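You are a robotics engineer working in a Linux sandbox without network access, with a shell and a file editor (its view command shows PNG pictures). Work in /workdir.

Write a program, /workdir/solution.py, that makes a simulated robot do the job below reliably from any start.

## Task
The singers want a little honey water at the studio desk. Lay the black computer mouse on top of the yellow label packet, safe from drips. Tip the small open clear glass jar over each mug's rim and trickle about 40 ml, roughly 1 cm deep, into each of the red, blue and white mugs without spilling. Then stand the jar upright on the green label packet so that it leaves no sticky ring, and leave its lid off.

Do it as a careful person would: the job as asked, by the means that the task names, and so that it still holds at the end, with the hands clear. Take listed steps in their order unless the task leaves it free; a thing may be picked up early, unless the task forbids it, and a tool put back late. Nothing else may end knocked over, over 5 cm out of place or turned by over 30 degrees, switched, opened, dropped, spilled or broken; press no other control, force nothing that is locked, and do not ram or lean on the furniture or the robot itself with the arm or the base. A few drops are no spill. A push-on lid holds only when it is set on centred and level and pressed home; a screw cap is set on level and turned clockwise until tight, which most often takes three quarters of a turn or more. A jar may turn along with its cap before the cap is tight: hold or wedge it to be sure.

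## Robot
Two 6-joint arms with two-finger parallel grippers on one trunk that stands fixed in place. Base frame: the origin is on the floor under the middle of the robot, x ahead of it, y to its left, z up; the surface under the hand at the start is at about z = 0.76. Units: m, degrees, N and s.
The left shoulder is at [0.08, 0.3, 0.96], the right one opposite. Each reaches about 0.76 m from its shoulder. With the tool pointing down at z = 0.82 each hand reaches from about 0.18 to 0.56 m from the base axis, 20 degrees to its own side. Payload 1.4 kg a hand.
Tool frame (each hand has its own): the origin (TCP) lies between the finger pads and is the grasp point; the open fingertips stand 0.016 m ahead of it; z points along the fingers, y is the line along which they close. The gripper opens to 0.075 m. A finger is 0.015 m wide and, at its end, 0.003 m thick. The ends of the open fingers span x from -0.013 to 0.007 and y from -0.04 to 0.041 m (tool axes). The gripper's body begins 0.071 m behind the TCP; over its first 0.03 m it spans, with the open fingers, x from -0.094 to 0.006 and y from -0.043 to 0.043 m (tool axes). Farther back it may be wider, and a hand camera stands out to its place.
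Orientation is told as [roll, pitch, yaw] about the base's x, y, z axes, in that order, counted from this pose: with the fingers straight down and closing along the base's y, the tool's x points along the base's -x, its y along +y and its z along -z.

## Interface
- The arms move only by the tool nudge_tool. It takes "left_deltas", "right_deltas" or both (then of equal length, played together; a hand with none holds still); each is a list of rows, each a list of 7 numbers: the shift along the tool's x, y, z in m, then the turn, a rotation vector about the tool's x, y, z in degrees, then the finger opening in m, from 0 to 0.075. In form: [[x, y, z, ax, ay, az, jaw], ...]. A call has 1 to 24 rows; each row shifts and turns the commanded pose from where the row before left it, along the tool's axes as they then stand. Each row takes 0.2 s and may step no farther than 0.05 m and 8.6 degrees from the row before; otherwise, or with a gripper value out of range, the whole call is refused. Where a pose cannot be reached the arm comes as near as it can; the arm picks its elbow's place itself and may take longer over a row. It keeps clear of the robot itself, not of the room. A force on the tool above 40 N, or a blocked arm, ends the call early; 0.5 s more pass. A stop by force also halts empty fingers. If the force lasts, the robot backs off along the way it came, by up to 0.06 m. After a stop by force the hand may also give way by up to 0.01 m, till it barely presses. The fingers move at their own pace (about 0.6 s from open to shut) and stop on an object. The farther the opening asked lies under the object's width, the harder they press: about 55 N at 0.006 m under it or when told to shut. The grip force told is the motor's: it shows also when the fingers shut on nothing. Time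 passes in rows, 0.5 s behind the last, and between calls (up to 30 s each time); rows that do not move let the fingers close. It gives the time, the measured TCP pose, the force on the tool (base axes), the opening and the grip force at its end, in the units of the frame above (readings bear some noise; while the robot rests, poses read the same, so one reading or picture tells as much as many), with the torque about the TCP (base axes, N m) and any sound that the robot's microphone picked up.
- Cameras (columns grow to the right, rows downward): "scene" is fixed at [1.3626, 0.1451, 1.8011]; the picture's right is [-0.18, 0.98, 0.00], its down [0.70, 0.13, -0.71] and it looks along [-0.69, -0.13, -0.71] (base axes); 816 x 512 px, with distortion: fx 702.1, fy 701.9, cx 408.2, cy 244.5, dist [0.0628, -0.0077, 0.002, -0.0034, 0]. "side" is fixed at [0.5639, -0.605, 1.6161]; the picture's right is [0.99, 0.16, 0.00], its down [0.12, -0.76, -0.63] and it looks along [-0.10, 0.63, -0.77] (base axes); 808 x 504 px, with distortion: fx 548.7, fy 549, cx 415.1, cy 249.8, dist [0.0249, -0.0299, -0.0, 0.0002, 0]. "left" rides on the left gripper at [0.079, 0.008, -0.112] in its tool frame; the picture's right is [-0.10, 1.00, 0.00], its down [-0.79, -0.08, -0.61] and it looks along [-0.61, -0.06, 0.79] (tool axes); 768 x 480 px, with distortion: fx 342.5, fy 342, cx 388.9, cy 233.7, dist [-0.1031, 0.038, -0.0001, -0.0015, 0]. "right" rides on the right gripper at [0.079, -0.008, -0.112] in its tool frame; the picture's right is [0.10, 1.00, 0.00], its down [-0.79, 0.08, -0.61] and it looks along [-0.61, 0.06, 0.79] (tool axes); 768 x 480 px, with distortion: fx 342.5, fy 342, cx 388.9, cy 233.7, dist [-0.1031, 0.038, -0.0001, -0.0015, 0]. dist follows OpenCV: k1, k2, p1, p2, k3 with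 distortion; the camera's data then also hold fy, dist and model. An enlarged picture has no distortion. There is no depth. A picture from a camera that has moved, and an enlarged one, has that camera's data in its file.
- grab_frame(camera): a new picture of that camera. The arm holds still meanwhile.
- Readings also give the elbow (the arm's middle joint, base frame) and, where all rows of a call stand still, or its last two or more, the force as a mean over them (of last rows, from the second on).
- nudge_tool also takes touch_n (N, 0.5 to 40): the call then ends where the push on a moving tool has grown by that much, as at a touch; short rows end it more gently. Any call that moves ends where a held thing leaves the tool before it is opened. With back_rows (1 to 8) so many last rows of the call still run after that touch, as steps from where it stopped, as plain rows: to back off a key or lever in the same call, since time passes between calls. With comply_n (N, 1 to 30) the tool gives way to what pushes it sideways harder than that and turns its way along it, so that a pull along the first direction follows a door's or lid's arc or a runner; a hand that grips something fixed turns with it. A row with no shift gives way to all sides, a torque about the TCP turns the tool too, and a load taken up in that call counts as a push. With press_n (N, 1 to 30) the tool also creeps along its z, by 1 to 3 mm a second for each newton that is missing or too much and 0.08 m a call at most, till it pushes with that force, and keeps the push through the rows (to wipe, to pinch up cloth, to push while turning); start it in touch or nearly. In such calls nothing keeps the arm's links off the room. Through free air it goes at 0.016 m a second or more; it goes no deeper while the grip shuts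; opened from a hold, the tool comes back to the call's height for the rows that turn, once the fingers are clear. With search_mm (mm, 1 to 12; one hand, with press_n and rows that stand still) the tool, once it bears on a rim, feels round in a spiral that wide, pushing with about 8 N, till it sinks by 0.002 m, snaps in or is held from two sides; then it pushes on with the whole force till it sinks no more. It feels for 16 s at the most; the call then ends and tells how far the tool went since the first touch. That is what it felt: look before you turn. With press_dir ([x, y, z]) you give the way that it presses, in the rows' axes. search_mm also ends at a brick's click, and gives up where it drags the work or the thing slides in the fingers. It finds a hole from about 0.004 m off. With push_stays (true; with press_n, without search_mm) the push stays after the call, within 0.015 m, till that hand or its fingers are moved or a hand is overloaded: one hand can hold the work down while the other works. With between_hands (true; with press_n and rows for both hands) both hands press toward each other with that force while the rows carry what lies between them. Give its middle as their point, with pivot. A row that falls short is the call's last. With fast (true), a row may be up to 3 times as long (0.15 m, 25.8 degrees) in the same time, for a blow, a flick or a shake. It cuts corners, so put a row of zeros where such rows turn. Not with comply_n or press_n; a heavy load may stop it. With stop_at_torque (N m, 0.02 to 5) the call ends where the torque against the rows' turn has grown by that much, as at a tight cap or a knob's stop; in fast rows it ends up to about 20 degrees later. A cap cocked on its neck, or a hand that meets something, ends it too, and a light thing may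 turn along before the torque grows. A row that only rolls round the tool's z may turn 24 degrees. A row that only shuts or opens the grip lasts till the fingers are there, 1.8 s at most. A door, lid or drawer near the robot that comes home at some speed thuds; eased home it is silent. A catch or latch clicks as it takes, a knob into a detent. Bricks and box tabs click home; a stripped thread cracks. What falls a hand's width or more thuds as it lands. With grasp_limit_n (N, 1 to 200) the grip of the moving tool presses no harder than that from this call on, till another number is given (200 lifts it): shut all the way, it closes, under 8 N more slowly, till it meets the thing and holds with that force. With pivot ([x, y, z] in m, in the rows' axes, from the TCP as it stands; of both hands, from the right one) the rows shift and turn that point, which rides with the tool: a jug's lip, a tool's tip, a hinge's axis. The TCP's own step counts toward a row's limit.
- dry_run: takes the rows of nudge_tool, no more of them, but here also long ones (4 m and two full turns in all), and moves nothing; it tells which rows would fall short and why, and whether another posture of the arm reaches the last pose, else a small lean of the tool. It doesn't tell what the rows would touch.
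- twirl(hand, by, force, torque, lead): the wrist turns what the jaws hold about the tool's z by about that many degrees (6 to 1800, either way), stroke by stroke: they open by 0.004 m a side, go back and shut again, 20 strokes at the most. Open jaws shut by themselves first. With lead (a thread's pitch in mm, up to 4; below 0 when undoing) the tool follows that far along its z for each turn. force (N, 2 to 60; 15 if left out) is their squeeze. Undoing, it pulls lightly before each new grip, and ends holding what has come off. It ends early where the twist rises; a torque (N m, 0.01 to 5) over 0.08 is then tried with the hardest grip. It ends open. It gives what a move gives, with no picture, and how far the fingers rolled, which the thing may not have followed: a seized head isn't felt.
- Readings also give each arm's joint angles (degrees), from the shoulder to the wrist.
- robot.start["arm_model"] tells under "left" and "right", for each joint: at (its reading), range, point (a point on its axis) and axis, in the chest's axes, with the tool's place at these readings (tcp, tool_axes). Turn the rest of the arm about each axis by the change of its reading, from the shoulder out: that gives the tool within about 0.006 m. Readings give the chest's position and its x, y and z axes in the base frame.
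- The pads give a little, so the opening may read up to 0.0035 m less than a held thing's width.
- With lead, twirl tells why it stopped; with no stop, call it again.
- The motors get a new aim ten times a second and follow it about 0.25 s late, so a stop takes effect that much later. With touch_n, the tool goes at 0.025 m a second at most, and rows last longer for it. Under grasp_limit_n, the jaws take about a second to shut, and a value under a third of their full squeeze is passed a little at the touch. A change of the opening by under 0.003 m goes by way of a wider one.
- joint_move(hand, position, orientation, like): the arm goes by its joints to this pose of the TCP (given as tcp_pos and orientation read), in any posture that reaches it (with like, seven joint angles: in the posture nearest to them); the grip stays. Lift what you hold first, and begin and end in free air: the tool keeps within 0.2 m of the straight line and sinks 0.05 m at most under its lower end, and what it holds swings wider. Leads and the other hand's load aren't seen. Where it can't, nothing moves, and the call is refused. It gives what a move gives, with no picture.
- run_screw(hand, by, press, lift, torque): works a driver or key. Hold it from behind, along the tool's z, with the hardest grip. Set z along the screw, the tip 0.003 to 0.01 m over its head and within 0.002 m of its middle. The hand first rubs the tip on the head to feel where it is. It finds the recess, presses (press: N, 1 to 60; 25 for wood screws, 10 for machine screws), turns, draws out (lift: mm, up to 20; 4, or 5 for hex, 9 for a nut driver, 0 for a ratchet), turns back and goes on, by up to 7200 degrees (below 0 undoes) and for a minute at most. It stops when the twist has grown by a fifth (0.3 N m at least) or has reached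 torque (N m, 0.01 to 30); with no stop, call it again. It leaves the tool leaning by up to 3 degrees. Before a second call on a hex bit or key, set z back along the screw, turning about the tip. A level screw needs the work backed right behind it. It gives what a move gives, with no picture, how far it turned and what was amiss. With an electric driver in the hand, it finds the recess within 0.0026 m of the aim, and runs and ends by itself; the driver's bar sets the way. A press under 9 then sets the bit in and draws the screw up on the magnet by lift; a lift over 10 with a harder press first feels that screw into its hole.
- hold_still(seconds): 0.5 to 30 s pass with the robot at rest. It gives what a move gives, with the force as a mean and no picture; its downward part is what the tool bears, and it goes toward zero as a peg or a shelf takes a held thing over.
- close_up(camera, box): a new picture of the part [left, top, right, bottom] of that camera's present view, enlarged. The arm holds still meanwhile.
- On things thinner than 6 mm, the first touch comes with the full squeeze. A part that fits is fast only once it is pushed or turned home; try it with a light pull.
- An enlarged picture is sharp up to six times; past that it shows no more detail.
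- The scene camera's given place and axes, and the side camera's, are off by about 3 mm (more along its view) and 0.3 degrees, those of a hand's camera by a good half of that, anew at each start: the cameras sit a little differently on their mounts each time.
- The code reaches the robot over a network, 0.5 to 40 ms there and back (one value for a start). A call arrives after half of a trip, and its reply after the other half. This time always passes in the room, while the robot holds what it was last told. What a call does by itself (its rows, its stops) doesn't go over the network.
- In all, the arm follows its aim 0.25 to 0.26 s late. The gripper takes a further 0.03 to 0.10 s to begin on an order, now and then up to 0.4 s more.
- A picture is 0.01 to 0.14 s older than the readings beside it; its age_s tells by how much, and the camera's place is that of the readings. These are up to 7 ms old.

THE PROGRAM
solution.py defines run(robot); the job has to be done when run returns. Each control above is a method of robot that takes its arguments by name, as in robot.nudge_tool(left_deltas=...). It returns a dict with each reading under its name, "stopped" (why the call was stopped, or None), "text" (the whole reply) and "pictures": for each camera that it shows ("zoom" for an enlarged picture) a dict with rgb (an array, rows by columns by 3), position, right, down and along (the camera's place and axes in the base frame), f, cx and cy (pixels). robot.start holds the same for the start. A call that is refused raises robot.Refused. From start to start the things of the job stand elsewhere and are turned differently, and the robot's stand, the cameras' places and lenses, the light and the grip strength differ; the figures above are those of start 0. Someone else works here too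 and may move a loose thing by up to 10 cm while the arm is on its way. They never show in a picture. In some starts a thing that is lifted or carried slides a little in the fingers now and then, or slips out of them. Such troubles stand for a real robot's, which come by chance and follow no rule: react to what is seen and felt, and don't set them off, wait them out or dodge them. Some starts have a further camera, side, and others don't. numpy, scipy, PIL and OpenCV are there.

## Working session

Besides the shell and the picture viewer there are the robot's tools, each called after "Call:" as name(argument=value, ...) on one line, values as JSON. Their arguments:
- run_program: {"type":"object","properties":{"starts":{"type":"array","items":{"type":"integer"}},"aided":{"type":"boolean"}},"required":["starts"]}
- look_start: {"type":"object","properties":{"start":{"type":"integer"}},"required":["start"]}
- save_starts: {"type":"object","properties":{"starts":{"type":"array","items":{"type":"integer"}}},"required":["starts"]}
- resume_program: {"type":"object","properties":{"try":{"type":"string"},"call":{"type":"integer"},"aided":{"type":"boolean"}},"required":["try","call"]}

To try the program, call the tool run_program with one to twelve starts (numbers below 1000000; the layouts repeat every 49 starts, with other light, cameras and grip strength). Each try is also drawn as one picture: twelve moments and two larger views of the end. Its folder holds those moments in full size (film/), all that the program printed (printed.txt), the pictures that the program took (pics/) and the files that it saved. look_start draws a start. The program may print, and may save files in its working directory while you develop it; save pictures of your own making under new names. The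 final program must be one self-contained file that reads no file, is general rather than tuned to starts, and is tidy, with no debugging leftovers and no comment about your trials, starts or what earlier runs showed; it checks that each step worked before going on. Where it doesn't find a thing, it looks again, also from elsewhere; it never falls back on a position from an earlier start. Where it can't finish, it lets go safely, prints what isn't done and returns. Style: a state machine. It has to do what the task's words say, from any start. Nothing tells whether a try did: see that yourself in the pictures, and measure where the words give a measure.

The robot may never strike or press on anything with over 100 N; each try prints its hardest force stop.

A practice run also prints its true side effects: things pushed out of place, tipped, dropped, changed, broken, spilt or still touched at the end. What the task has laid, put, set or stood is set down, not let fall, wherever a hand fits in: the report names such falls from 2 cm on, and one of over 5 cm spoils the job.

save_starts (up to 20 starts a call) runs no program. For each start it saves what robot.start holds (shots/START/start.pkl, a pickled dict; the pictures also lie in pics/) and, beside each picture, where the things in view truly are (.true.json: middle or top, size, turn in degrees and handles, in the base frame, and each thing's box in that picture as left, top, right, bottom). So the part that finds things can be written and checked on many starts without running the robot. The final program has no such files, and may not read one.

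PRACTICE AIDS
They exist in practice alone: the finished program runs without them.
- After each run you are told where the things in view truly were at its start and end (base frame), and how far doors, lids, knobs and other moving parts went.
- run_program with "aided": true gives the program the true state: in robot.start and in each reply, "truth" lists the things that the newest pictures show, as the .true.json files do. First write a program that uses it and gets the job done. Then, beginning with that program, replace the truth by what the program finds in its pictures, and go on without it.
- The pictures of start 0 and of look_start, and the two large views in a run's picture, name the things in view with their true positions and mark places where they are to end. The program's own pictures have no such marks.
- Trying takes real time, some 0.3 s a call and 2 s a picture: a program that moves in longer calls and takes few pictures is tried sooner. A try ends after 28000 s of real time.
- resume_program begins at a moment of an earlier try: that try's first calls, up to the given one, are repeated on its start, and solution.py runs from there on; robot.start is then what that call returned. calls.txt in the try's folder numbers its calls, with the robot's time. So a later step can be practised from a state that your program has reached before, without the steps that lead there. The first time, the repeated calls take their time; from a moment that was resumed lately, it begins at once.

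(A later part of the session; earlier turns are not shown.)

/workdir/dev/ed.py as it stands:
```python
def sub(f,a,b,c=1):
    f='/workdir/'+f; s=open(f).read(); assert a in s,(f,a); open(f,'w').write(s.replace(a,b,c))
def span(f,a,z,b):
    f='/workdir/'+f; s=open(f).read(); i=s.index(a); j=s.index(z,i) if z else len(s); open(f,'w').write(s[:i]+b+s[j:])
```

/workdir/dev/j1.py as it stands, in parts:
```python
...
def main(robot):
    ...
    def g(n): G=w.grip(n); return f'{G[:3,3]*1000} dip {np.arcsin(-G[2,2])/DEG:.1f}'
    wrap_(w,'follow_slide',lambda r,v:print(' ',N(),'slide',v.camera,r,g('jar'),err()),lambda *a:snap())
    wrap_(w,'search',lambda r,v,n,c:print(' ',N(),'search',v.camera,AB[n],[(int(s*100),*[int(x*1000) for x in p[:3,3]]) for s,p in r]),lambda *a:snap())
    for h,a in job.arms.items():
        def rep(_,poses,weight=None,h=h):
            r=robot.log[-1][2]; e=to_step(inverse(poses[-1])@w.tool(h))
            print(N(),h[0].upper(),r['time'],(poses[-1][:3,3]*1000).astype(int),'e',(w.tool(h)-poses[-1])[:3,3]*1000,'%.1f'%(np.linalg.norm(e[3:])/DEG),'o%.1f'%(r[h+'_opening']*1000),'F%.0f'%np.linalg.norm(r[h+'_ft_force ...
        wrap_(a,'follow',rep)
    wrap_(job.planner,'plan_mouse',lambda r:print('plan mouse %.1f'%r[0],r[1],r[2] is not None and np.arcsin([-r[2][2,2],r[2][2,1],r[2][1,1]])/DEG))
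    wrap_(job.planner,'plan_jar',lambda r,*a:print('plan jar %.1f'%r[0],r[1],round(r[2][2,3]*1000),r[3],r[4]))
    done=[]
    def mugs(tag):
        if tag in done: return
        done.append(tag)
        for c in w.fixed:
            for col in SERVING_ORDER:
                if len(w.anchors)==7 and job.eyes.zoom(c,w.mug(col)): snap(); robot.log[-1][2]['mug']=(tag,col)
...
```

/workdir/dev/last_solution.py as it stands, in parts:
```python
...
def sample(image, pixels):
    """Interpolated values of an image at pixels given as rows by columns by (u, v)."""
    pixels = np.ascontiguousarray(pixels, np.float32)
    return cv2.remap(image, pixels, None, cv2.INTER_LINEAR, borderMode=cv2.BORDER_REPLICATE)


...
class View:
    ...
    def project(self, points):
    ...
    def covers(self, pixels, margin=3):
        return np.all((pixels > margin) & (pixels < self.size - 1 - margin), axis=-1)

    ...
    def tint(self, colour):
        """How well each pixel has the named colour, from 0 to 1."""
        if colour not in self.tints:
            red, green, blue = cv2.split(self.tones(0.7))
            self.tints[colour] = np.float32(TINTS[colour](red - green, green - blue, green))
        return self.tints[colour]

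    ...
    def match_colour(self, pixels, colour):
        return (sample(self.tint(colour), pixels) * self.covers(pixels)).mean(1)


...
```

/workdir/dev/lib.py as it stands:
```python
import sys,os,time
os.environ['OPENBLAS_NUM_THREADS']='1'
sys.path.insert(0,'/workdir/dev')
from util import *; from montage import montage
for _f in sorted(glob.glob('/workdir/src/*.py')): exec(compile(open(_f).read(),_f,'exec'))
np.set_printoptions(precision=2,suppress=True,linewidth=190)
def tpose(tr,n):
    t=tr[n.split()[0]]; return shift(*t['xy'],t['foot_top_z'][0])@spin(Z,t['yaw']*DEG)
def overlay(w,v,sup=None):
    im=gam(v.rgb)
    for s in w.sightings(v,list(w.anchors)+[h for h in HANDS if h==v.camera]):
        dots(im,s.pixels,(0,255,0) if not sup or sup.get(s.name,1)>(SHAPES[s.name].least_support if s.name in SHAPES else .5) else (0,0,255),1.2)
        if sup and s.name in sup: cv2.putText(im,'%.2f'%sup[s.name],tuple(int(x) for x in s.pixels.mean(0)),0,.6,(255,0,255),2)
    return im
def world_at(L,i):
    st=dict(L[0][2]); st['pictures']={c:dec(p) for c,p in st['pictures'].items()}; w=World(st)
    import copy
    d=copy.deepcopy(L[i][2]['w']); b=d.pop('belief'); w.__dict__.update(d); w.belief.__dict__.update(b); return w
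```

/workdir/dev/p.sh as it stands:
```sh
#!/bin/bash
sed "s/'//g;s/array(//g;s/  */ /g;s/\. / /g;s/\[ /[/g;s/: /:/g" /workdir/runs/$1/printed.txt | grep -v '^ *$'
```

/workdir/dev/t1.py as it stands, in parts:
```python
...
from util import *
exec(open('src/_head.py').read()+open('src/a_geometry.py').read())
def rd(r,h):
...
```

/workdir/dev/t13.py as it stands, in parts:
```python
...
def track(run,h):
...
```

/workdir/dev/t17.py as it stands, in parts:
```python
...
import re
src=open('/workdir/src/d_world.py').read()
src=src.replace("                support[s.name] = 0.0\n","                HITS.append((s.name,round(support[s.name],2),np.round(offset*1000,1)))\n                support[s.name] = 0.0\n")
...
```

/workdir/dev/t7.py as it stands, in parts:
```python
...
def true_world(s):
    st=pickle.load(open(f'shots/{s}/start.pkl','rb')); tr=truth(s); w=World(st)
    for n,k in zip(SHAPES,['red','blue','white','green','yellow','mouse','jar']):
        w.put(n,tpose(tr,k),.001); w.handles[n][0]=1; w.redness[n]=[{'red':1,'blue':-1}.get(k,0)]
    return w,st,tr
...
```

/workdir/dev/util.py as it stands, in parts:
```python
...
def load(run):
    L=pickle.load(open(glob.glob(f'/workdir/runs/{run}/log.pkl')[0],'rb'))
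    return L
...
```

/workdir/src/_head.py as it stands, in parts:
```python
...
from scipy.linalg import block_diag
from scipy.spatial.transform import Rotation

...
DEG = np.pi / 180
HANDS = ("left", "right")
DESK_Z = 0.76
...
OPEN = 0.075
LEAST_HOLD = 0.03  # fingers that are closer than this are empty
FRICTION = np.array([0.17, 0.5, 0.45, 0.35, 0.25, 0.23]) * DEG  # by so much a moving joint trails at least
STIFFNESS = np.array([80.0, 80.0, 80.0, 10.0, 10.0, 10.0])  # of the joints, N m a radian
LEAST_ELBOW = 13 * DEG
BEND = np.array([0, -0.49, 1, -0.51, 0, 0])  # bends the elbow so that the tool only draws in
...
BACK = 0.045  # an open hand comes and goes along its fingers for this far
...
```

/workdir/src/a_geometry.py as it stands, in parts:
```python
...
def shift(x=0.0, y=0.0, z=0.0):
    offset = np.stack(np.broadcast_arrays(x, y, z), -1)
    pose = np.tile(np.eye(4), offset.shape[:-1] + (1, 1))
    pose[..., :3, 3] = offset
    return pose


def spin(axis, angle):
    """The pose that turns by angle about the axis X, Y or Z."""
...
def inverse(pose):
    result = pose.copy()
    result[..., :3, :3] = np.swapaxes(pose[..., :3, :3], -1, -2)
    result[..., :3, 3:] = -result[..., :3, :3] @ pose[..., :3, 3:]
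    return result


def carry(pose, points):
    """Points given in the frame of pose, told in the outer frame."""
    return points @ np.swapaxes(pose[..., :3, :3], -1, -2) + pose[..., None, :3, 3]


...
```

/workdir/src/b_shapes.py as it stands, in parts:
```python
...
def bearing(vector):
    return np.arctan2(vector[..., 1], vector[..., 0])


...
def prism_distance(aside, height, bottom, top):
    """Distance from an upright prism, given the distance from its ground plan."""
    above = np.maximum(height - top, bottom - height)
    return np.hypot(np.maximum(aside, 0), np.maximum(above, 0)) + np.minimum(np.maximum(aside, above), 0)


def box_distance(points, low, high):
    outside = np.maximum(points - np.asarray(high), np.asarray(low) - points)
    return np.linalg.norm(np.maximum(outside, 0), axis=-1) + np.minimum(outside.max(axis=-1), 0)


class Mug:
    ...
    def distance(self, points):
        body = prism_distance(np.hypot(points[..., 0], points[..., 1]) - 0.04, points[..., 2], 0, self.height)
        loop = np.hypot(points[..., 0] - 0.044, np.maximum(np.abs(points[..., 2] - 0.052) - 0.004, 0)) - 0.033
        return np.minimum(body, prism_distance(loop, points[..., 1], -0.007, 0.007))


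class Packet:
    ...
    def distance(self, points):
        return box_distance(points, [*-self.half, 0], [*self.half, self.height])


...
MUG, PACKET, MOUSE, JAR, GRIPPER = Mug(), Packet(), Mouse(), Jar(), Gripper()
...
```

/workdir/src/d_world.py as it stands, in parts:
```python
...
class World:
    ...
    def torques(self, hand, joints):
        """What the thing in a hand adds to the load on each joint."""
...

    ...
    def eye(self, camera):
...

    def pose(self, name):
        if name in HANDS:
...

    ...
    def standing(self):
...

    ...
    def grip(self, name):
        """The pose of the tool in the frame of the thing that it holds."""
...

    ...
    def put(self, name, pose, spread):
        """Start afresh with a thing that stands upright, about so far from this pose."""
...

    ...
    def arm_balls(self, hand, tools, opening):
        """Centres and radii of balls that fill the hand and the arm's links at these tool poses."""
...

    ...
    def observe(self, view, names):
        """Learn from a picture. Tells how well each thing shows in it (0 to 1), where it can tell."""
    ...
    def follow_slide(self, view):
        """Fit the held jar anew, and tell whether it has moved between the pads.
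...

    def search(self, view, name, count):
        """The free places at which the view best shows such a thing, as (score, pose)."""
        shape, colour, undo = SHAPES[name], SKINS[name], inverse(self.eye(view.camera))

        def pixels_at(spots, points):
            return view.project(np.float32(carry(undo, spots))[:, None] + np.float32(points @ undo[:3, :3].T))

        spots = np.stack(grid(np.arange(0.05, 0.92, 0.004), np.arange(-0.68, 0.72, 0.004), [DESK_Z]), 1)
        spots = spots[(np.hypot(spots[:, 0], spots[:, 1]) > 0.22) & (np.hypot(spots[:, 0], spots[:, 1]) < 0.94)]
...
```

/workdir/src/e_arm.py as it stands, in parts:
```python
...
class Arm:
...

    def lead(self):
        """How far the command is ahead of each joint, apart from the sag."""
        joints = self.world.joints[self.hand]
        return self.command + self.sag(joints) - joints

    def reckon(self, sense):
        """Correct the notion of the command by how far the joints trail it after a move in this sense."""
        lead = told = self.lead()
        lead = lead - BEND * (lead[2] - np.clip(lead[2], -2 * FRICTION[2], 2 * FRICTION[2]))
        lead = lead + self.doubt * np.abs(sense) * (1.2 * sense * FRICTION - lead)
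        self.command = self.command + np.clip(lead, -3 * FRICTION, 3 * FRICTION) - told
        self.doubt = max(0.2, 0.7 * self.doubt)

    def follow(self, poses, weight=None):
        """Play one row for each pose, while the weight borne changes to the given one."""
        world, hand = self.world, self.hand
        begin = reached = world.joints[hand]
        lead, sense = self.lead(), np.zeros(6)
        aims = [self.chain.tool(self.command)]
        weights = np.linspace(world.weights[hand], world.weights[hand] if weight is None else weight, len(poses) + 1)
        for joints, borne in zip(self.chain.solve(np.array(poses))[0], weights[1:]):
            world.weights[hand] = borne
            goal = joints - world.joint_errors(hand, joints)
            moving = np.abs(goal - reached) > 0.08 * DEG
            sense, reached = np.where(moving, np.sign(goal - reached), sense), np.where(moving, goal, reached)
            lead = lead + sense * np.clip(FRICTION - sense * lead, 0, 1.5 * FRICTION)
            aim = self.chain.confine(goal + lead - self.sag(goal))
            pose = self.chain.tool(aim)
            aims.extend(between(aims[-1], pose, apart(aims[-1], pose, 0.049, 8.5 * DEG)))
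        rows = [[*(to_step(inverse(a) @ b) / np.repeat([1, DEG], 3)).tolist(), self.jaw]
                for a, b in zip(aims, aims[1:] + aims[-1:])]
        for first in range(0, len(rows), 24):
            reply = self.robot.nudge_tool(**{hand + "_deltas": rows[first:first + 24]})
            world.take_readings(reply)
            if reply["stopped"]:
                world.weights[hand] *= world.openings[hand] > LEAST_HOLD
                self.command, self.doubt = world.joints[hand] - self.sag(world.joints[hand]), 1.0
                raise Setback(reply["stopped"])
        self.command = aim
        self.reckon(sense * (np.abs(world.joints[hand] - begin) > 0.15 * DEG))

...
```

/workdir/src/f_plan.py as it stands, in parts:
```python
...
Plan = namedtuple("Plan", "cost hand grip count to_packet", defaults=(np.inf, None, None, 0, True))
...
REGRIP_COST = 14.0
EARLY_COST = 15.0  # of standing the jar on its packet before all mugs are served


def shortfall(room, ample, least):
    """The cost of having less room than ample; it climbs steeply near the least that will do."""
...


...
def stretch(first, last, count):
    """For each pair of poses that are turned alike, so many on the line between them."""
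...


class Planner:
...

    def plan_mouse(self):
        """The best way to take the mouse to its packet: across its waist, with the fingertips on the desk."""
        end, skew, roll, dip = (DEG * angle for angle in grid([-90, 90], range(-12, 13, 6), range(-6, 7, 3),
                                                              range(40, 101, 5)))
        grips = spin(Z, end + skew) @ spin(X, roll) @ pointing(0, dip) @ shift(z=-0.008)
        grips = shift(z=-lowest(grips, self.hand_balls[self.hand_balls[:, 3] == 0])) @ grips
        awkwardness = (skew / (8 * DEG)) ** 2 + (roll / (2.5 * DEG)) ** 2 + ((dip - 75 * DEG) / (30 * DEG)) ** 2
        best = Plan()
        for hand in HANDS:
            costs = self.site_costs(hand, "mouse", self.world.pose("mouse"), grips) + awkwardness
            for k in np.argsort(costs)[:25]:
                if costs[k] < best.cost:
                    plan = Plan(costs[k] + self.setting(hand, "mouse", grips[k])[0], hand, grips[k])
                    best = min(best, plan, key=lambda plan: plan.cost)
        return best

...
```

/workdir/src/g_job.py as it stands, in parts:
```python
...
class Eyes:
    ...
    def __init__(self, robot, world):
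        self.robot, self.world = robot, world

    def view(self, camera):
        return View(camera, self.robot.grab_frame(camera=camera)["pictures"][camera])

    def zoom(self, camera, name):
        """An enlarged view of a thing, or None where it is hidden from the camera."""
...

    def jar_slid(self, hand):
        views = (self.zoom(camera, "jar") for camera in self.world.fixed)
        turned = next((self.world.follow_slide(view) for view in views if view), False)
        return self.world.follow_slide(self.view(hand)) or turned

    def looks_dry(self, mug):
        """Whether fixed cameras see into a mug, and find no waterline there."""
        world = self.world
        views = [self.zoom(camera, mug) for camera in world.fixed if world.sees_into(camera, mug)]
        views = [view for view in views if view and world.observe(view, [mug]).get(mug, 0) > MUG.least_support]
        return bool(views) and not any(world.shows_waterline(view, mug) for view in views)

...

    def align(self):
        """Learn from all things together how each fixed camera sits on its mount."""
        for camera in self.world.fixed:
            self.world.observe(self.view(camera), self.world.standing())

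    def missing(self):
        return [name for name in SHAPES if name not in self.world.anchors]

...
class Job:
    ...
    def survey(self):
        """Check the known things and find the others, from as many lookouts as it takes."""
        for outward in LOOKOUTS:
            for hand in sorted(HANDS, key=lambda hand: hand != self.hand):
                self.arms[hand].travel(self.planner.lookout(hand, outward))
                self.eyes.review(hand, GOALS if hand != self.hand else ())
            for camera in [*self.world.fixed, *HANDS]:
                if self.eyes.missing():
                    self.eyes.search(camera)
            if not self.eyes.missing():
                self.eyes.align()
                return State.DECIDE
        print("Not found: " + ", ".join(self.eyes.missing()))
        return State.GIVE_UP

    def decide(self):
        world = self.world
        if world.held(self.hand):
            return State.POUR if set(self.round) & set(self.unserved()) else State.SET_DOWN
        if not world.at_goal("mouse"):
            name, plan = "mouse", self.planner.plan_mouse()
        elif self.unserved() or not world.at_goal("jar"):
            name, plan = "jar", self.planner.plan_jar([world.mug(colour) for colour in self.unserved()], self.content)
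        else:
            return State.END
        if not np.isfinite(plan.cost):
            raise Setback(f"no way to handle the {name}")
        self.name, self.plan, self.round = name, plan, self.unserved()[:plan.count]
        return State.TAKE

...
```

```bash
cd /workdir/dev && python3 - <<'E'
from ed import *
span('src/g_job.py','    def jar_slid(self, hand):','    def looks_dry','''    def jar_slid(self, hand):
        world = self.world
        afar = next(filter(None, (self.zoom(camera, "jar") for camera in world.fixed)), None)
        slides = [world.follow_slide(view) for view in (afar, self.view(hand)) if view]
        if afar:
            world.observe(afar, ["jar"])
        return any(slides)

''')
E
cat t7.py; cat t16.py | head -40; python3 - <<'E'
from util import *
L=load('016_start15')
for t in L[0][2]['truth']:
    if 'key' in t['name']: print(t)
E
```

```text
from lib import *
def true_world(s):
    st=pickle.load(open(f'shots/{s}/start.pkl','rb')); tr=truth(s); w=World(st)
    for n,k in zip(SHAPES,['red','blue','white','green','yellow','mouse','jar']):
        w.put(n,tpose(tr,k),.001); w.handles[n][0]=1; w.redness[n]=[{'red':1,'blue':-1}.get(k,0)]
    return w,st,tr
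def piano(s):
    for f in glob.glob(f'shots/{s}/pics/*.true.json'):
        for t in json.load(open(f))['things']:
            if t['name']=='keyboard e five key':
                a=np.array(t['axis']); return shift(*t['centre'][:2],.76)@spin(Z,bearing(a)+np.pi/2)
if __name__=='__main__':
  for s in eval(sys.argv[1]):
    w,st,tr=true_world(s); P=Planner(w); t=time.time(); c,h,g=P.plan_mouse()[:3]; o=f'{s} M {c:.1f}'
    if h:
        c2,spot=P.setting(h,'mouse',g); T=w.pose('mouse')@g; K=piano(s); C,r=w.arm_balls(h,np.array([T,T@shift(z=-BACK)]),OPEN)
        gap=(box_distance(carry(inverse(K),C),(-.075,-.16,0),(.2,.8,.05))-r).min()*1000 if K is not None else np.nan
        o+=f' {h[0]} dip {np.arcsin(-g[2,2])/DEG:.0f} roll {np.arcsin(g[2,1])/DEG:.0f} skew {np.arcsin(g[1,1])/DEG:.0f} set {c2:.1f} @{bearing(spot[:3,0])/DEG:.0f} piano {gap:.0f}'
        w.put('mouse',w.goal('mouse')@spot,.001)
    c,h,g,n,tp=P.plan_jar(MUGS,160); c2,spot=P.setting(h,'jar',g)
    o+=f' | J {c:.1f} {h[0]} n{n}{"P" if tp else "O"} z{g[2,3]*1000-2:.0f} take {P.site_costs(h,"jar",w.pose("jar"),g[None])[0]:.1f} set {c2:.1f} '
    for k in range(n): c,p=P.pouring(h,MUGS[k],g,160-40*k); o+=f'({c:.1f} {p.side:+d} {p.forward/DEG:.0f} {p.heading/DEG:.0f} {P.pour_poses(h,MUGS[k],g,p,np.array([JAR.brim_tilt(160-40*k)]))[1][0]*1000:.0f})'
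    print(o,'%.0fs'%(time.time()-t),flush=True)
from lib import *
from t7 import *
for s in range(36):
    T={}
    for f in glob.glob(f'shots/{s}/pics/*.true.json'):
        for t in json.load(open(f))['things']: T[t['name']]=t
    tr=truth(s); lid=T.get('lid'); F=lid and inverse(shift(*lid['centre'][:2])@spin(Z,(lid['yaw']+90)*DEG))
    g=lambda n:(carry(F,np.array([T[n]['centre']]))[0,:2]*100).round().astype(int).tolist() if n in T and lid else None
    print(s,lid and (lid['centre'][:2],lid['yaw']),'e5',g('keyboard e five key'),'kb',g('computer keyboard'),'mouse',g('computer mouse'),lid and (T['computer mouse']['yaw']-lid['yaw']-90)%180,'jar',g('honey jar'),[(n,g(n)) for n in T if not any(k in n for k in('key','mug','label','mouse','jar','lid','desk'))])
{'name': 'enter key', 'centre': [0.576, 0.394, 0.779], 'handles': [[0.576, 0.394, 0.785]], 'moves': 'slides', 'axis': [0.0, 0.0, -1.0], 'now': -0.0, 'shut_open': [0.0, 0.002]}
{'name': 'space key', 'centre': [0.543, 0.541, 0.779], 'handles': [[0.543, 0.541, 0.785]], 'moves': 'slides', 'axis': [0.0, 0.0, -1.0], 'now': -0.0, 'shut_open': [0.0, 0.002]}
{'name': 'computer keyboard', 'centre': [0.585, 0.53, 0.772], 'size': [0.324, 0.132, 0.024], 'yaw': -90.0, 'tilt': 0, 'foot_top_z': [0.76, 0.784]}
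{'name': 'keyboard d five key', 'centre': [0.804, 0.287, 0.8], 'handles': [[0.773, 0.287, 0.807]], 'moves': 'turns', 'axis': [0.0, -1.0, 0.0], 'pivot': [0.965, 0.3, 0.797], 'now': -0.0, 'shut_open': [0.0, 2.0]}
{'name': 'keyboard a four key', 'centre': [0.804, 0.362, 0.8], 'handles': [[0.773, 0.362, 0.807]], 'moves': 'turns', 'axis': [0.0, -1.0, 0.0], 'pivot': [0.965, 0.375, 0.797], 'now': -0.0, 'shut_open': [0.0, 2.0]}
{'name': 'keyboard c five key', 'centre': [0.813, 0.314, 0.8], 'handles': [[0.773, 0.312, 0.807]], 'moves': 'turns', 'axis': [0.0, -1.0, 0.0], 'pivot': [0.965, 0.325, 0.797], 'now': -0.0, 'shut_open': [0.0, 2.0]}
{'name': 'keyboard g five key', 'centre': [0.804, 0.212, 0.8], 'handles': [[0.773, 0.212, 0.807]], 'moves': 'turns', 'axis': [0.0, -1.0, 0.0], 'pivot': [0.965, 0.225, 0.797], 'now': -0.0, 'shut_open': [0.0, 2.0]}
```

```bash
cd /workdir && cat > dev/t22.py <<'E'
from lib import *
from t7 import true_world
rng=np.random.default_rng(int(sys.argv[1])); n=0; bad=0; t0=time.time()
for s in eval(sys.argv[2]):
    w,st,tr=true_world(s)
    if 'lid' not in tr: continue
    lid=np.r_[tr['lid']['xy'],.76]; P=Planner(w); M0=w.pose('mouse')
    if hasattr(w,'map_desk'):
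        for c in (w.fixed if s%2 else ['scene']): w.map_desk(w.lenses[c])
    kb=lambda p:box_distance(p-lid,(-.181,.768,0),(-.049,1.092,.025)); pi=lambda p:box_distance(p-lid,(.035,.5,0),(.35,1.5,.06))
    for k in range(6):
        while 1:
            r=rng.uniform(.03,.1)*(k>=3); a=rng.uniform(0,7); M=shift(r*np.cos(a),r*np.sin(a))@M0@spin(Z,rng.uniform(0,7)*(k>0)); V=carry(M,MOUSE.vertices)
            if k==0 or min(kb(V).min(),pi(V).min(),*[w.distance(o,V).min() for o in w.standing() if o!='mouse'])>.015: break
        w.put('mouse',M,.001); p=P.plan_mouse(); n+=1
        if not p.hand: print(s,k,'NO PLAN',M[:2,3],bearing(M[:3,0])/DEG); continue
        T=M@p.grip; C,r=w.arm_balls(p.hand,np.array([T,T@shift(z=-BACK/2),T@shift(z=-BACK)]),OPEN); a,b=(kb(C)-r).min()*1e3,(pi(C)-r).min()*1e3
        if min(a,b)<12 or p.cost>15: bad+=min(a,b)<3; print(s,k,p.hand,'cost %.1f dip %.0f kb %.0f piano %.0f'%(p.cost,np.arcsin(-p.grip[2,2])/DEG,a,b),M[:2,3],round(bearing(M[:3,0])/DEG),flush=True)
print(n,bad,time.time()-t0)
E
(timeout 560 python3 dev/t22.py 1 "range(0,18)" & timeout 560 python3 dev/t22.py 2 "range(18,36)"; wait)
```

```text
20 5 left cost 8.5 dip 50 kb 9 piano 52 [0.58 0.25] -4
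23 3 left cost 7.2 dip 60 kb 99 piano 4 [0.58 0.22] 174
23 5 left cost 5.7 dip 50 kb 22 piano 1 [0.59 0.29] 6
8 0 left cost 5.4 dip 55 kb 31 piano -3 [0.59 0.24] 4
8 1 left cost 6.2 dip 45 kb 9 piano -4 [0.59 0.24] -180
8 2 left cost 7.5 dip 55 kb 33 piano -2 [0.59 0.24] -2
27 5 left cost 2.6 dip 65 kb 99 piano 11 [0.57 0.24] 21
30 2 left cost 3.9 dip 40 kb 9 piano 22 [0.62 0.23] 19
15 0 left cost 6.7 dip 40 kb -19 piano 74 [0.62 0.28] 8
15 4 left cost 2.9 dip 55 kb 11 piano 61 [0.66 0.31] -91
15 5 left cost 3.3 dip 50 kb 8 piano 102 [0.58 0.24] 11
96 4 370.1745591163635
108 1 419.40477442741394
```

```bash
cd /workdir && dev/p.sh 016_start15 | sed -n '/== take.*mouse/,/== set_down/p' | cut -c1-130; ls runs/016_start15/film; python3 - <<'E'
import cv2,glob,numpy as np
f=sorted(glob.glob('runs/016_start15/film/*.png'))
cv2.imwrite('out/m1.png',np.hstack([(255*(cv2.imread(x)/255.)**.7).astype(np.uint8) for x in f[3:5]]))
E
```

```text
== take 14 left mouse []
15 R 28.7 [272 -552 999] e [-0 -0.6 1.1] 0.2 o75.0 F4 
16 L 32.6 [389 286 999] e [5.4 -0.6 0.7] 0.4 o75.0 F2 
 17 g le 3:89 g:97 y:94 m:100 j:82 
19 L 37.6 [593 313 901] e [-2.6 0.9 -1.5] 0.4 o75.0 F13 
 20 g le 2:92 3:82 y:94 j:84 1:63 m:100 
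21 L 40.4 [591 310 875] e [-0.4 -1 -5.3] 0.4 o75.0 F0 
 22 g le 2:78 3:86 y:94 j:83 m:95 
23 L 43.0 [594 311 840] e [1 0.1 4 ] 0.8 o75.0 F3 
 24 g le 2:97 3:87 y:92 m:61 j:83 
 25 c sc m:89 
26 L 45.7 [598 311 808] e [-1.7 0.3 -5.6] 0.4 o75.0 F3 
 27 g le 3:85 y:88 2:85 m:90 j:69 
28 L 48.5 [598 311 809] e [-3.6 -0.6 -6.7] 1.1 o75.0 F3 
 29 g le 3:86 y:86 2:80 m:94 j:65 
30 L 50.9 [598 311 809] e [3.6 1.2 2.1] 0.6 o75.0 F5 
 31 g le 2:81 3:82 y:92 m:88 j:67 
32 L 53.8 [605 294 795] e [-2.1 -0.7 2 ] 0.2 o75.0 F6 
 33 g le 3:85 y:86 2:76 m:96 j:78 
34 L 56.6 [609 278 780] e [0.1 6 2.8] 0.9 o75.0 F4 
 35 g le 3:70 y:77 2:71 m:77 
 36 c sc y:99 
37 L 59.5 [609 278 780] e [0 -0.6 0.8] 0.9 o75.0 F5 
 38 g le 3:71 y:77 2:69 m:85 
 39 c sc y:99 
40 L 62.7 [609 278 770] e [1.8 1.1 10.3] 1.2 o75.0 F12 
41 L 64.2 [611 279 780] e [0.8 0.1 -0.1] 0.4 o63.6 F12 
42 L 65.5 [612 279 780] e [0.6 0.1 0.7] 0.2 o63.6 F6 
43 L 69.5 [604 278 906] e [-3.5 -1.4 -17.9] 2.4 o63.6 F3 
== decide 43 left mouse []
== set_down 43 left mouse []
00_0s.png
01_22s.png
02_34s.png
03_51s.png
04_70s.png
05_88s.png
06_106s.png
07_128s.png
08_153s.png
09_182s.png
10_205s.png
11_230s.png
```

View /workdir/out/m1.png

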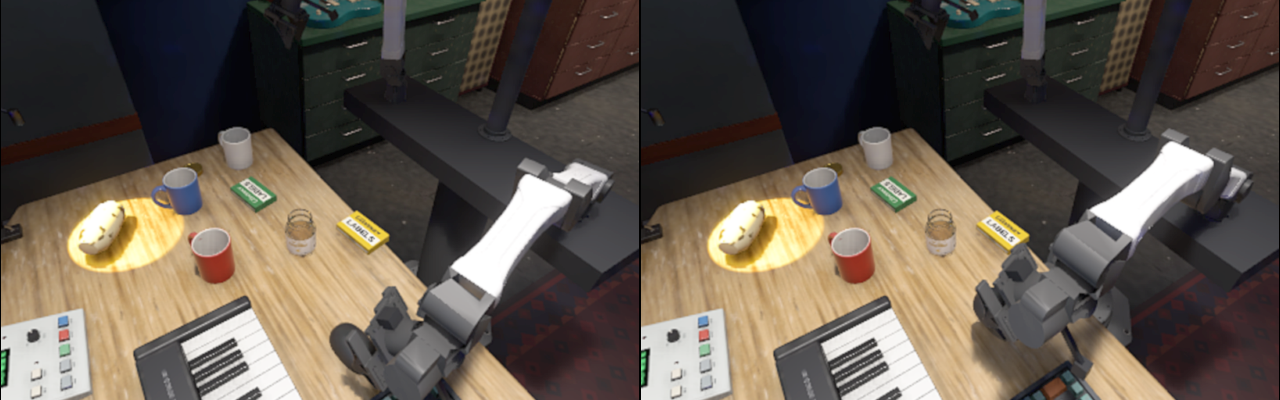

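```bash
cd /workdir/dev && cat t13.py; python3 t13.py 016_start15 left 30 47 | cut -c1-170; cd ..; for r in runs/016_* runs/017_*; do dev/p.sh $(basename $r) | awk -v r=$(basename $r) '/^[0-9]+ [LR] /{s=$0; sub(/.* e \[/,"",s); sub(/\].*/,"",s); split(s,a," "); if (a[3]<-8||a[3]>12||a[1]^2+a[2]^2>50) print r,$0}'; done | cut -c1-110
```

```text
from lib import *
def track(run,h):
    L=load(run); st=L[0][2]; ch=Chain(st['arm_model'][h],np.array(st['chest position']))
    C=read_pose(st,h); q0=c0=ch.solve(C)[0]; out=[]
    for i,(n,k,r) in enumerate(L[:260]):
        if h+'_deltas' not in k: continue
        cs=[]
        for row in k[h+'_deltas']: C=C@from_step(np.array(row[:6])*np.repeat([1,DEG],3)); cs.append(ch.solve(C)[0])
        q=ch.solve(read_pose(r,h))[0]; c=cs[-1]
        j=next((j for j in range(i,len(L)) if 'w' in L[j][2]),None)
        if j is None: break
        w=L[j][2]['w']; tq=w['weights'][h]*ch.levers(q,w['load_points'][h])
        out.append(dict(i=i,q=q,c=c,cs=np.array(cs),dq=q-q0,dc=c-c0,tq=tq,stop=r['stopped'],F=r[h+'_ft_force'],t=r['time'],raw=np.array(r[h+'_joint angles'])))
        if r['stopped']: C=read_pose(r,h); c=q
        q0,c0=q,c
    return out
if __name__=='__main__':
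    a,b=map(int,sys.argv[3:5])
    for o in track(*sys.argv[1:3]):
        if a<=o['i']<=b: print(o['i'],len(o['cs']),'q',o['q'][1:3]/DEG,'dc',o['dc']/DEG,'dq',o['dq']/DEG,'lead',(o['c']+o['tq']/STIFFNESS-o['q'])/DEG)
30 4 q [-27.23  39.57] dc [-0.01 -1.56  1.23 -1.42  0.2  -0.78] dq [ 0.01 -1.36  0.36 -1.61  0.23 -1.29] lead [ 0.17 -0.84 -0.15  0.15  0.2   0.05]
32 4 q [-26.91  42.08] dc [-2.24  2.48  1.74 -4.56  0.37 -2.93] dq [-1.95  0.32  2.51 -4.59  0.31 -2.81] lead [-0.13  1.33 -0.91  0.17  0.26 -0.07]
34 4 q [-25.56  43.02] dc [-2.16  2.    1.05 -4.68  0.47 -2.92] dq [-1.67  1.36  0.94 -4.56  1.17 -3.01] lead [-0.62  1.96 -0.8   0.05 -0.44  0.02]
37 4 q [-25.48  42.93] dc [-0.78  0.74 -1.62  1.34 -0.76  0.56] dq [-1.09  0.08 -0.08 -0.08  0.22  0.03] lead [-0.31  2.62 -2.33  1.47 -1.41  0.55]
40 6 q [-23.73  39.63] dc [ 0.89  1.77 -0.4  -1.81 -1.09  0.31] dq [ 0.41  1.75 -3.3   2.56 -0.2  -0.29] lead [ 0.17  2.99  0.76 -2.65 -1.78  1.14]
41 4 q [-23.47  39.19] dc [-0.  0. -0.  0. -0.  0.] dq [ 0.05  0.26 -0.44  0.06 -0.16 -0.45] lead [ 0.12  2.73  1.2  -2.71 -1.62  1.59]
42 4 q [-23.64  39.43] dc [ 0.01 -0.4  -0.08 -0.31 -0.54 -0.  ] dq [ 0.01 -0.18  0.24 -0.39 -0.04 -0.25] lead [ 0.11  2.5   0.89 -2.62 -2.12  1.84]
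43 17 q [-33.19  33.44] dc [  0.38 -11.85  -9.37  20.28  -0.13   0.53] dq [ 0.31 -9.55 -5.99 16.   -1.62  2.19] lead [ 0.18  0.19 -2.49  1.66 -0.61  0.17]
44 15 q [-72.49  96.  ] dc [-31.33 -40.36  65.55 -46.33  11.46 -29.62] dq [-31.16 -39.29  62.56 -44.18  10.54 -29.54] lead [ 0.01 -0.94  0.53 -0.17  0.15  0.1 ]
016_start1 89 R 149.8 [631 86 929] e [0.5 -0.5 -8.2] 0.4 o67.5 F6 
016_start15 43 L 69.5 [604 278 906] e [-3.5 -1.4 -17.9] 2.4 o63.6 F3 
016_start15 57 L 90.3 [418 87 830] e [-7.8 2.4 -8 ] 1.4 o75.0 F2 
016_start15 104 R 155.1 [728 -68 935] e [-1.2 -2.2 12.2] 1.4 o67.2 F7 
016_start15 107 R 160.3 [740 -296 938] e [-1.7 1.6 -10.3] 1.1 o67.2 F6 
016_start19 101 R 158.7 [709 -279 935] e [1 0.1 -9.2] 0.6 o69.2 F10 
016_start21 45 L 77.5 [473 133 831] e [-3.6 1.2 -9.5] 1.2 o75.0 F4 
016_start22 79 L 138.9 [689 80 932] e [-1.8 1.1 -10.9] 1.4 o69.3 F11 
016_start22 98 L 164.2 [629 -91 932] e [-0.4 -0 -10.5] 0.9 o68.3 F8 
016_start22 102 L 169.4 [654 -80 929] e [-0.6 -1.8 -8.6] 0.7 o68.3 F12 
016_start22 108 L 176.0 [677 -84 919] e [-0.3 1.7 -13.5] 0.9 o68.3 F8 
016_start30 80 R 137.9 [627 22 931] e [-0 -0.6 -8.9] 1.2 o68.9 F9 
016_start35 34 L 62.5 [567 277 903] e [-2.9 0.4 -8.4] 1.0 o64.3 F3 
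016_start4 187 R 286.7 [272 -552 1000] e [-7.9 9.1 -2.3] 0.7 o75.0 F4 
016_start6 41 L 76.7 [393 68 797] e [1.2 -0.3 -8.8] 0.1 o75.0 F2 
016_start6 138 L 215.7 [593 79 849] e [-2.7 -0.7 -9 ] 0.6 o75.0 F6 
016_start9 43 L 65.0 [492 286 772] e [4.5 -0.4 16.2] 1.2 o74.8 F20 
016_start9 133 R 203.0 [600 99 928] e [0 1.9 -8.5] 0.3 o68.2 F12 
017_start14 118 R 179.1 [697 23 937] e [0 -0.6 -12.2] 0.9 o67.4 F11 
017_start14 124 R 185.8 [719 27 917] e [-0.7 -0.2 -11.1] 0.9 o67.4 F5 
017_start16 51 L 88.4 [272 552 1000] e [-6 -3.2 -8.7] 1.3 o75.0 F2 
017_start16 137 R 208.2 [568 -35 849] e [-2.6 -2.9 -8.6] 1.4 o75.0 F9 
017_start18 89 R 136.5 [677 51 934] e [-1.2 -1.2 -8.8] 0.9 o68.9 F2 
017_start18 96 R 145.8 [676 54 931] e [-1.1 1.6 -11.6] 0.9 o68.9 F6 
017_start20 92 R 142.2 [635 62 934] e [-2.1 -1.6 -9 ] 1.2 o67.3 F5 
017_start20 99 R 151.1 [634 65 931] e [2.3 -4.2 -8.7] 1.0 o67.3 F8 
017_start23 50 L 80.8 [378 160 839] e [-1.2 -1.1 -9.2] 0.7 o75.0 F3 
017_start26 53 L 86.2 [402 211 839] e [3.2 -3.3 -9.1] 0.8 o75.1 F3 
017_start26 88 L 139.8 [704 85 936] e [-1.3 -1.3 -9 ] 0.8 o67.7 F8 
017_start26 110 L 169.5 [584 -165 930] e [0.1 0.8 -8.1] 0.7 o67.3 F6 
017_start26 114 L 176.4 [454 -248 937] e [-2 0.9 -9.7] 1.0 o67.3 F5 
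017_start27 50 L 81.8 [356 160 839] e [-3.8 3.5 -8.7] 1.6 o74.9 F3 
017_start29 91 R 155.8 [678 -290 932] e [-0.7 0.5 -8.8] 0.6 o67.7 F5 
```

```bash
cd /workdir/dev && cat > t23.py <<'E'
from t13 import *
A=[]
for run in sys.argv[1:]:
    for h in HANDS:
        T=track(run,h)
        if not any(abs(o['tq'][1])>.8 for o in T): continue
        s=run[4:]+' '+h[0]
        for j in (1,2,3):
            for loaded in (0,1):
                r=[]
                for sg in (-1,1):
                    v=[]
                    for o in T:
                        if (abs(o['tq'][1])>.8)!=loaded or len(o['cs'])<5: continue
                        d=np.diff(o['cs'][:,j])[-6:]
                        if (sg*d>=-1e-5).all() and sg*d.sum()>1.0*DEG: v.append((o['c']+o['tq']/STIFFNESS-o['q'])[j]/DEG)
                    r.append(np.median(v) if v else np.nan)
                s+=' %5.2f %5.2f '%tuple(r); A.append(r)
            s+='|'
        print(s)
print(np.nanmedian(np.array(A).reshape(-1,12),0))
E
python3 t23.py $(cd ../runs; ls -d 016_* 017_*) 2>&1 | tail -24
```

```text
start1 r -0.79  0.05  -1.20  0.54 | -0.31  0.10  -0.42  0.49 | -0.07  0.41  -0.58  0.27 |
start10 r -0.49  0.74  -0.86  0.91 | -0.70  0.23  -0.63  0.31 | -0.76  0.35  -1.35  0.44 |
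start11 r -0.65  0.53  -0.71  0.97 | -0.52  0.35  -1.00  0.19 | -0.69  0.27  -0.76  0.37 |
start15 r -0.86  0.43  -1.00  0.64 | -0.53  0.66  -0.52  0.25 | -0.43  0.34  -0.89  0.01 |
start19 r -0.57  0.61  -1.11  0.72 | -0.60  0.15  -0.57  0.26 | -0.64  0.49  -0.63  0.20 |
start21 r -0.83  0.79  -1.07  0.85 | -0.80  0.35  -0.69  0.04 | -0.56  0.52  -0.58  0.45 |
start22 l -0.62  0.79  -0.73  0.96 | -0.74  0.05  -0.18  0.08 | -0.16  0.38  -0.35  0.20 |
start30 r -0.77  0.11  -1.02  0.60 | -0.65  0.35  -0.61  0.45 | -0.26  0.51  -0.66  0.67 |
start35 r -0.87  0.03  -0.90  0.54 | -0.76  0.13  -0.73  0.29 | -0.77  0.62  -0.55  0.44 |
start4 r -0.82  0.18  -1.08  0.44 | -1.08  0.18  -0.95  0.17 | -0.42  0.90  -0.63  0.75 |
start6 l -0.70  0.61  -1.04  0.90 | -0.48  0.18  -0.68 -0.45 | -0.41  0.28  -0.23 -0.14 |
start9 r -0.54  0.23  -0.98  0.80 |  0.08  0.36  -0.35  0.40 | -0.13  0.29  -0.50  0.32 |
start14 r -1.03  0.26  -1.39  0.44 | -0.46  0.35  -0.35  0.63 | -0.30  0.18  -0.69  0.47 |
start16 r -0.73  0.73  -1.08  0.62 | -0.21  0.11  -0.52  0.58 | -0.49  0.10  -1.07  0.14 |
start18 r -0.84 -0.11  -0.75  0.94 | -0.54  0.40  -0.74  0.03 | -0.62  0.29  -0.88  0.24 |
start20 r -0.74  0.55  -0.95  0.85 | -0.67  0.20  -0.73  0.08 | -0.59  0.13  -0.60  0.38 |
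start23 r -0.70  0.51  -1.42  0.88 | -0.45  0.57  -0.37  0.73 | -1.14  0.18  -0.94  0.56 |
start24 r -0.91  0.20  -1.16  0.55 | -0.27  0.27  -0.45  0.58 | -0.48  0.14  -1.06 -0.17 |
start25 r -0.65  0.59  -0.83  0.70 | -0.42  0.36  -0.64  0.18 | -0.82  0.25  -1.04  0.23 |
start26 l -0.59  0.87  -0.61  1.31 | -0.57  0.19  -1.51 -0.50 | -0.57  0.28  -0.31  0.41 |
start27 r -0.54  0.51  -1.05  0.67 | -0.51  0.29  -0.46  0.30 | -0.73  0.39  -0.41  0.13 |
start29 r -0.64  0.68  -1.02  0.66 | -0.53  0.38  -0.75  0.18 | -0.64  0.35  -0.66  0.52 |
[-0.72  0.52 -1.02  0.71 -0.53  0.28 -0.62  0.25 -0.57  0.31 -0.64  0.34]
```

```bash
cd /workdir/dev && python3 - <<'E'
from ed import *
sub('src/_head.py','''FRICTION = np.array([0.17, 0.5, 0.45, 0.35, 0.25, 0.23]) * DEG  # by so much a moving joint trails at least
''','''FRICTION = np.array([0.17, 0.55, 0.38, 0.37, 0.25, 0.23]) * DEG  # by so much a moving joint trails at least
LOAD_FRICTION = 0.15 * DEG  # and by so much more for each N m of load
''')
sub('src/_head.py','from scipy.spatial.transform','from scipy.spatial import KDTree\nfrom scipy.spatial.transform')
sub('src/e_arm.py','''    def lead(self):''','''    def friction(self, joints):
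        return FRICTION + LOAD_FRICTION * np.abs(self.world.torques(self.hand, joints))

    def lead(self):''')
span('src/e_arm.py','        lead = told = self.lead()','        self.doubt = max','''        lead = told = self.lead()
        friction = self.friction(self.command)
        lead = lead - BEND * (lead[2] - np.clip(lead[2], -2.2 * friction[2], 2.2 * friction[2]))
        lead = lead + self.doubt * np.abs(sense) * (1.12 * sense * friction - lead)
        self.command = self.command + np.clip(lead, -3 * friction, 3 * friction) - told
''')
sub('src/e_arm.py','np.clip(FRICTION - sense * lead, 0, 1.5 * FRICTION)','np.clip(self.friction(goal) - sense * lead, 0, 1.5 * FRICTION)')
sub('src/d_world.py','''    def search(self, view, name, count):''','''    def clutter(self, views):
        """The places on the desk that none of the views shows as bare wood."""
        cells = np.stack(np.meshgrid(np.arange(0, 1, 0.005), np.arange(-0.8, 0.8, 0.005), [DESK_Z]), -1)[:, :, 0]
        bare = np.max([view.match_colour(view.project(carry(inverse(self.eye(view.camera)), cells.reshape(-1, 3)))
                                         .reshape(len(cells), -1, 2), "wood", axis=()) for view in views], axis=0)
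        return cells[cv2.blur(bare, (3, 3)) < 0.5]

    def search(self, view, name, count):''')
span('src/d_world.py','        bare = np.max([view.match','        return cells[cv2','''        bare = np.zeros(cells.shape[:2])
        for view in views:
            pixels = view.project(carry(inverse(self.eye(view.camera)), cells))
            bare = np.maximum(bare, sample(view.tint("wood"), pixels) * view.covers(pixels))
''')
sub('src/f_plan.py','''    def plan_mouse(self):''','''    def overhang(self, tools, clutter):
        """The cost of each tool pose for bringing the hand's body low over what else lies on the desk."""
        body = np.array(GRIPPER.body)
        centres = carry(stretch(tools @ shift(z=-BACK), tools, 3), body[:, :3])
        aside = KDTree(clutter[:, :2]).query(centres[..., :2])[0] - 0.004
        room = (prism_distance(aside, centres[..., 2], 0, DESK_Z + CLUTTER_HEIGHT) - body[:, 3]).min((1, 2))
        return 10 * shortfall(room, 0.035, -0.04)

    def plan_mouse(self, clutter):''')
sub('src/f_plan.py','''        best = Plan()
''','''        awkwardness += self.overhang(self.world.pose("mouse") @ grips, clutter)
        best = Plan()
''')
sub('src/f_plan.py','''EARLY_COST = 15.0  # of standing the jar on its packet before all mugs are served
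''','''EARLY_COST = 15.0  # of standing the jar on its packet before all mugs are served
CLUTTER_HEIGHT = 0.025  # taken for what lies on the desk and has no model
''')
sub('src/g_job.py','self.planner.plan_mouse()','self.planner.plan_mouse(self.eyes.clutter)')
span('src/g_job.py','    def align(self):','    def missing','''    def overview(self):
        """Learn from the fixed cameras how they sit on their mounts, and where the desk is not free."""
        views = [self.view(camera) for camera in self.world.fixed]
        for view in views:
            self.world.observe(view, self.world.standing())
        self.clutter = self.world.clutter(views)

''')
sub('src/g_job.py','self.eyes.align()','self.eyes.overview()')
sub('src/g_job.py','''        self.robot, self.world = robot, world

    def view''','''        self.robot, self.world = robot, world
        self.clutter = None

    def view''')
sub('dev/j1.py',"lambda r:print('plan mouse","lambda r,*a:print('plan mouse")
sub('dev/t7.py',"P.plan_mouse()","P.plan_mouse(w.clutter([w.lenses['scene']]))")
span('dev/t22.py',"    if hasattr(w,'map_desk')","    kb=","    CL=w.clutter([w.lenses[c] for c in (w.fixed if s%2 else ['scene'])])\n")
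sub('dev/t22.py',"P.plan_mouse()","P.plan_mouse(CL)")
E
cat > v20.py <<'E'
from lib import *
from t7 import true_world
ims=[]
for s in range(36):
    w,st,tr=true_world(s); im=np.full((130,240,3),255,np.uint8)
    for cams,col in((['scene'],(170,170,170)),(w.fixed,(60,60,60))):
        c=w.clutter([w.lenses[c] for c in cams]); v=np.round((.9-c[:,0])/.005).astype(int); u=np.round((.7-c[:,1])/.005).astype(int); ok=(v>=0)&(v<130)&(u>=0)&(u<240); im[v[ok],u[ok]]=col
    px=lambda p:(int((.7-p[1])/.005),int((.9-p[0])/.005))
    cv2.circle(im,px(tr['mouse']['xy']),7,(0,0,255),1)
    if 'lid' in tr: l=tr['lid']['xy']; cv2.rectangle(im,px(l+(-.181,.768)),px(l+(-.049,1.092)),(0,200,0)); cv2.rectangle(im,px(l+(.035,.5)),px(l+(.35,1.5)),(255,100,0))
    cv2.putText(im,str(s),(200,125),0,.5,(0,0,255)); ims.append(cv2.copyMakeBorder(im,1,1,1,1,0))
cv2.imwrite('/workdir/out/m1.png',cv2.resize(np.vstack([np.hstack(ims[k:k+6]) for k in range(0,36,6)]),None,fx=1.3,fy=1.3))
E
cd ..; python3 dev/v20.py
```

```text
(no output)
```

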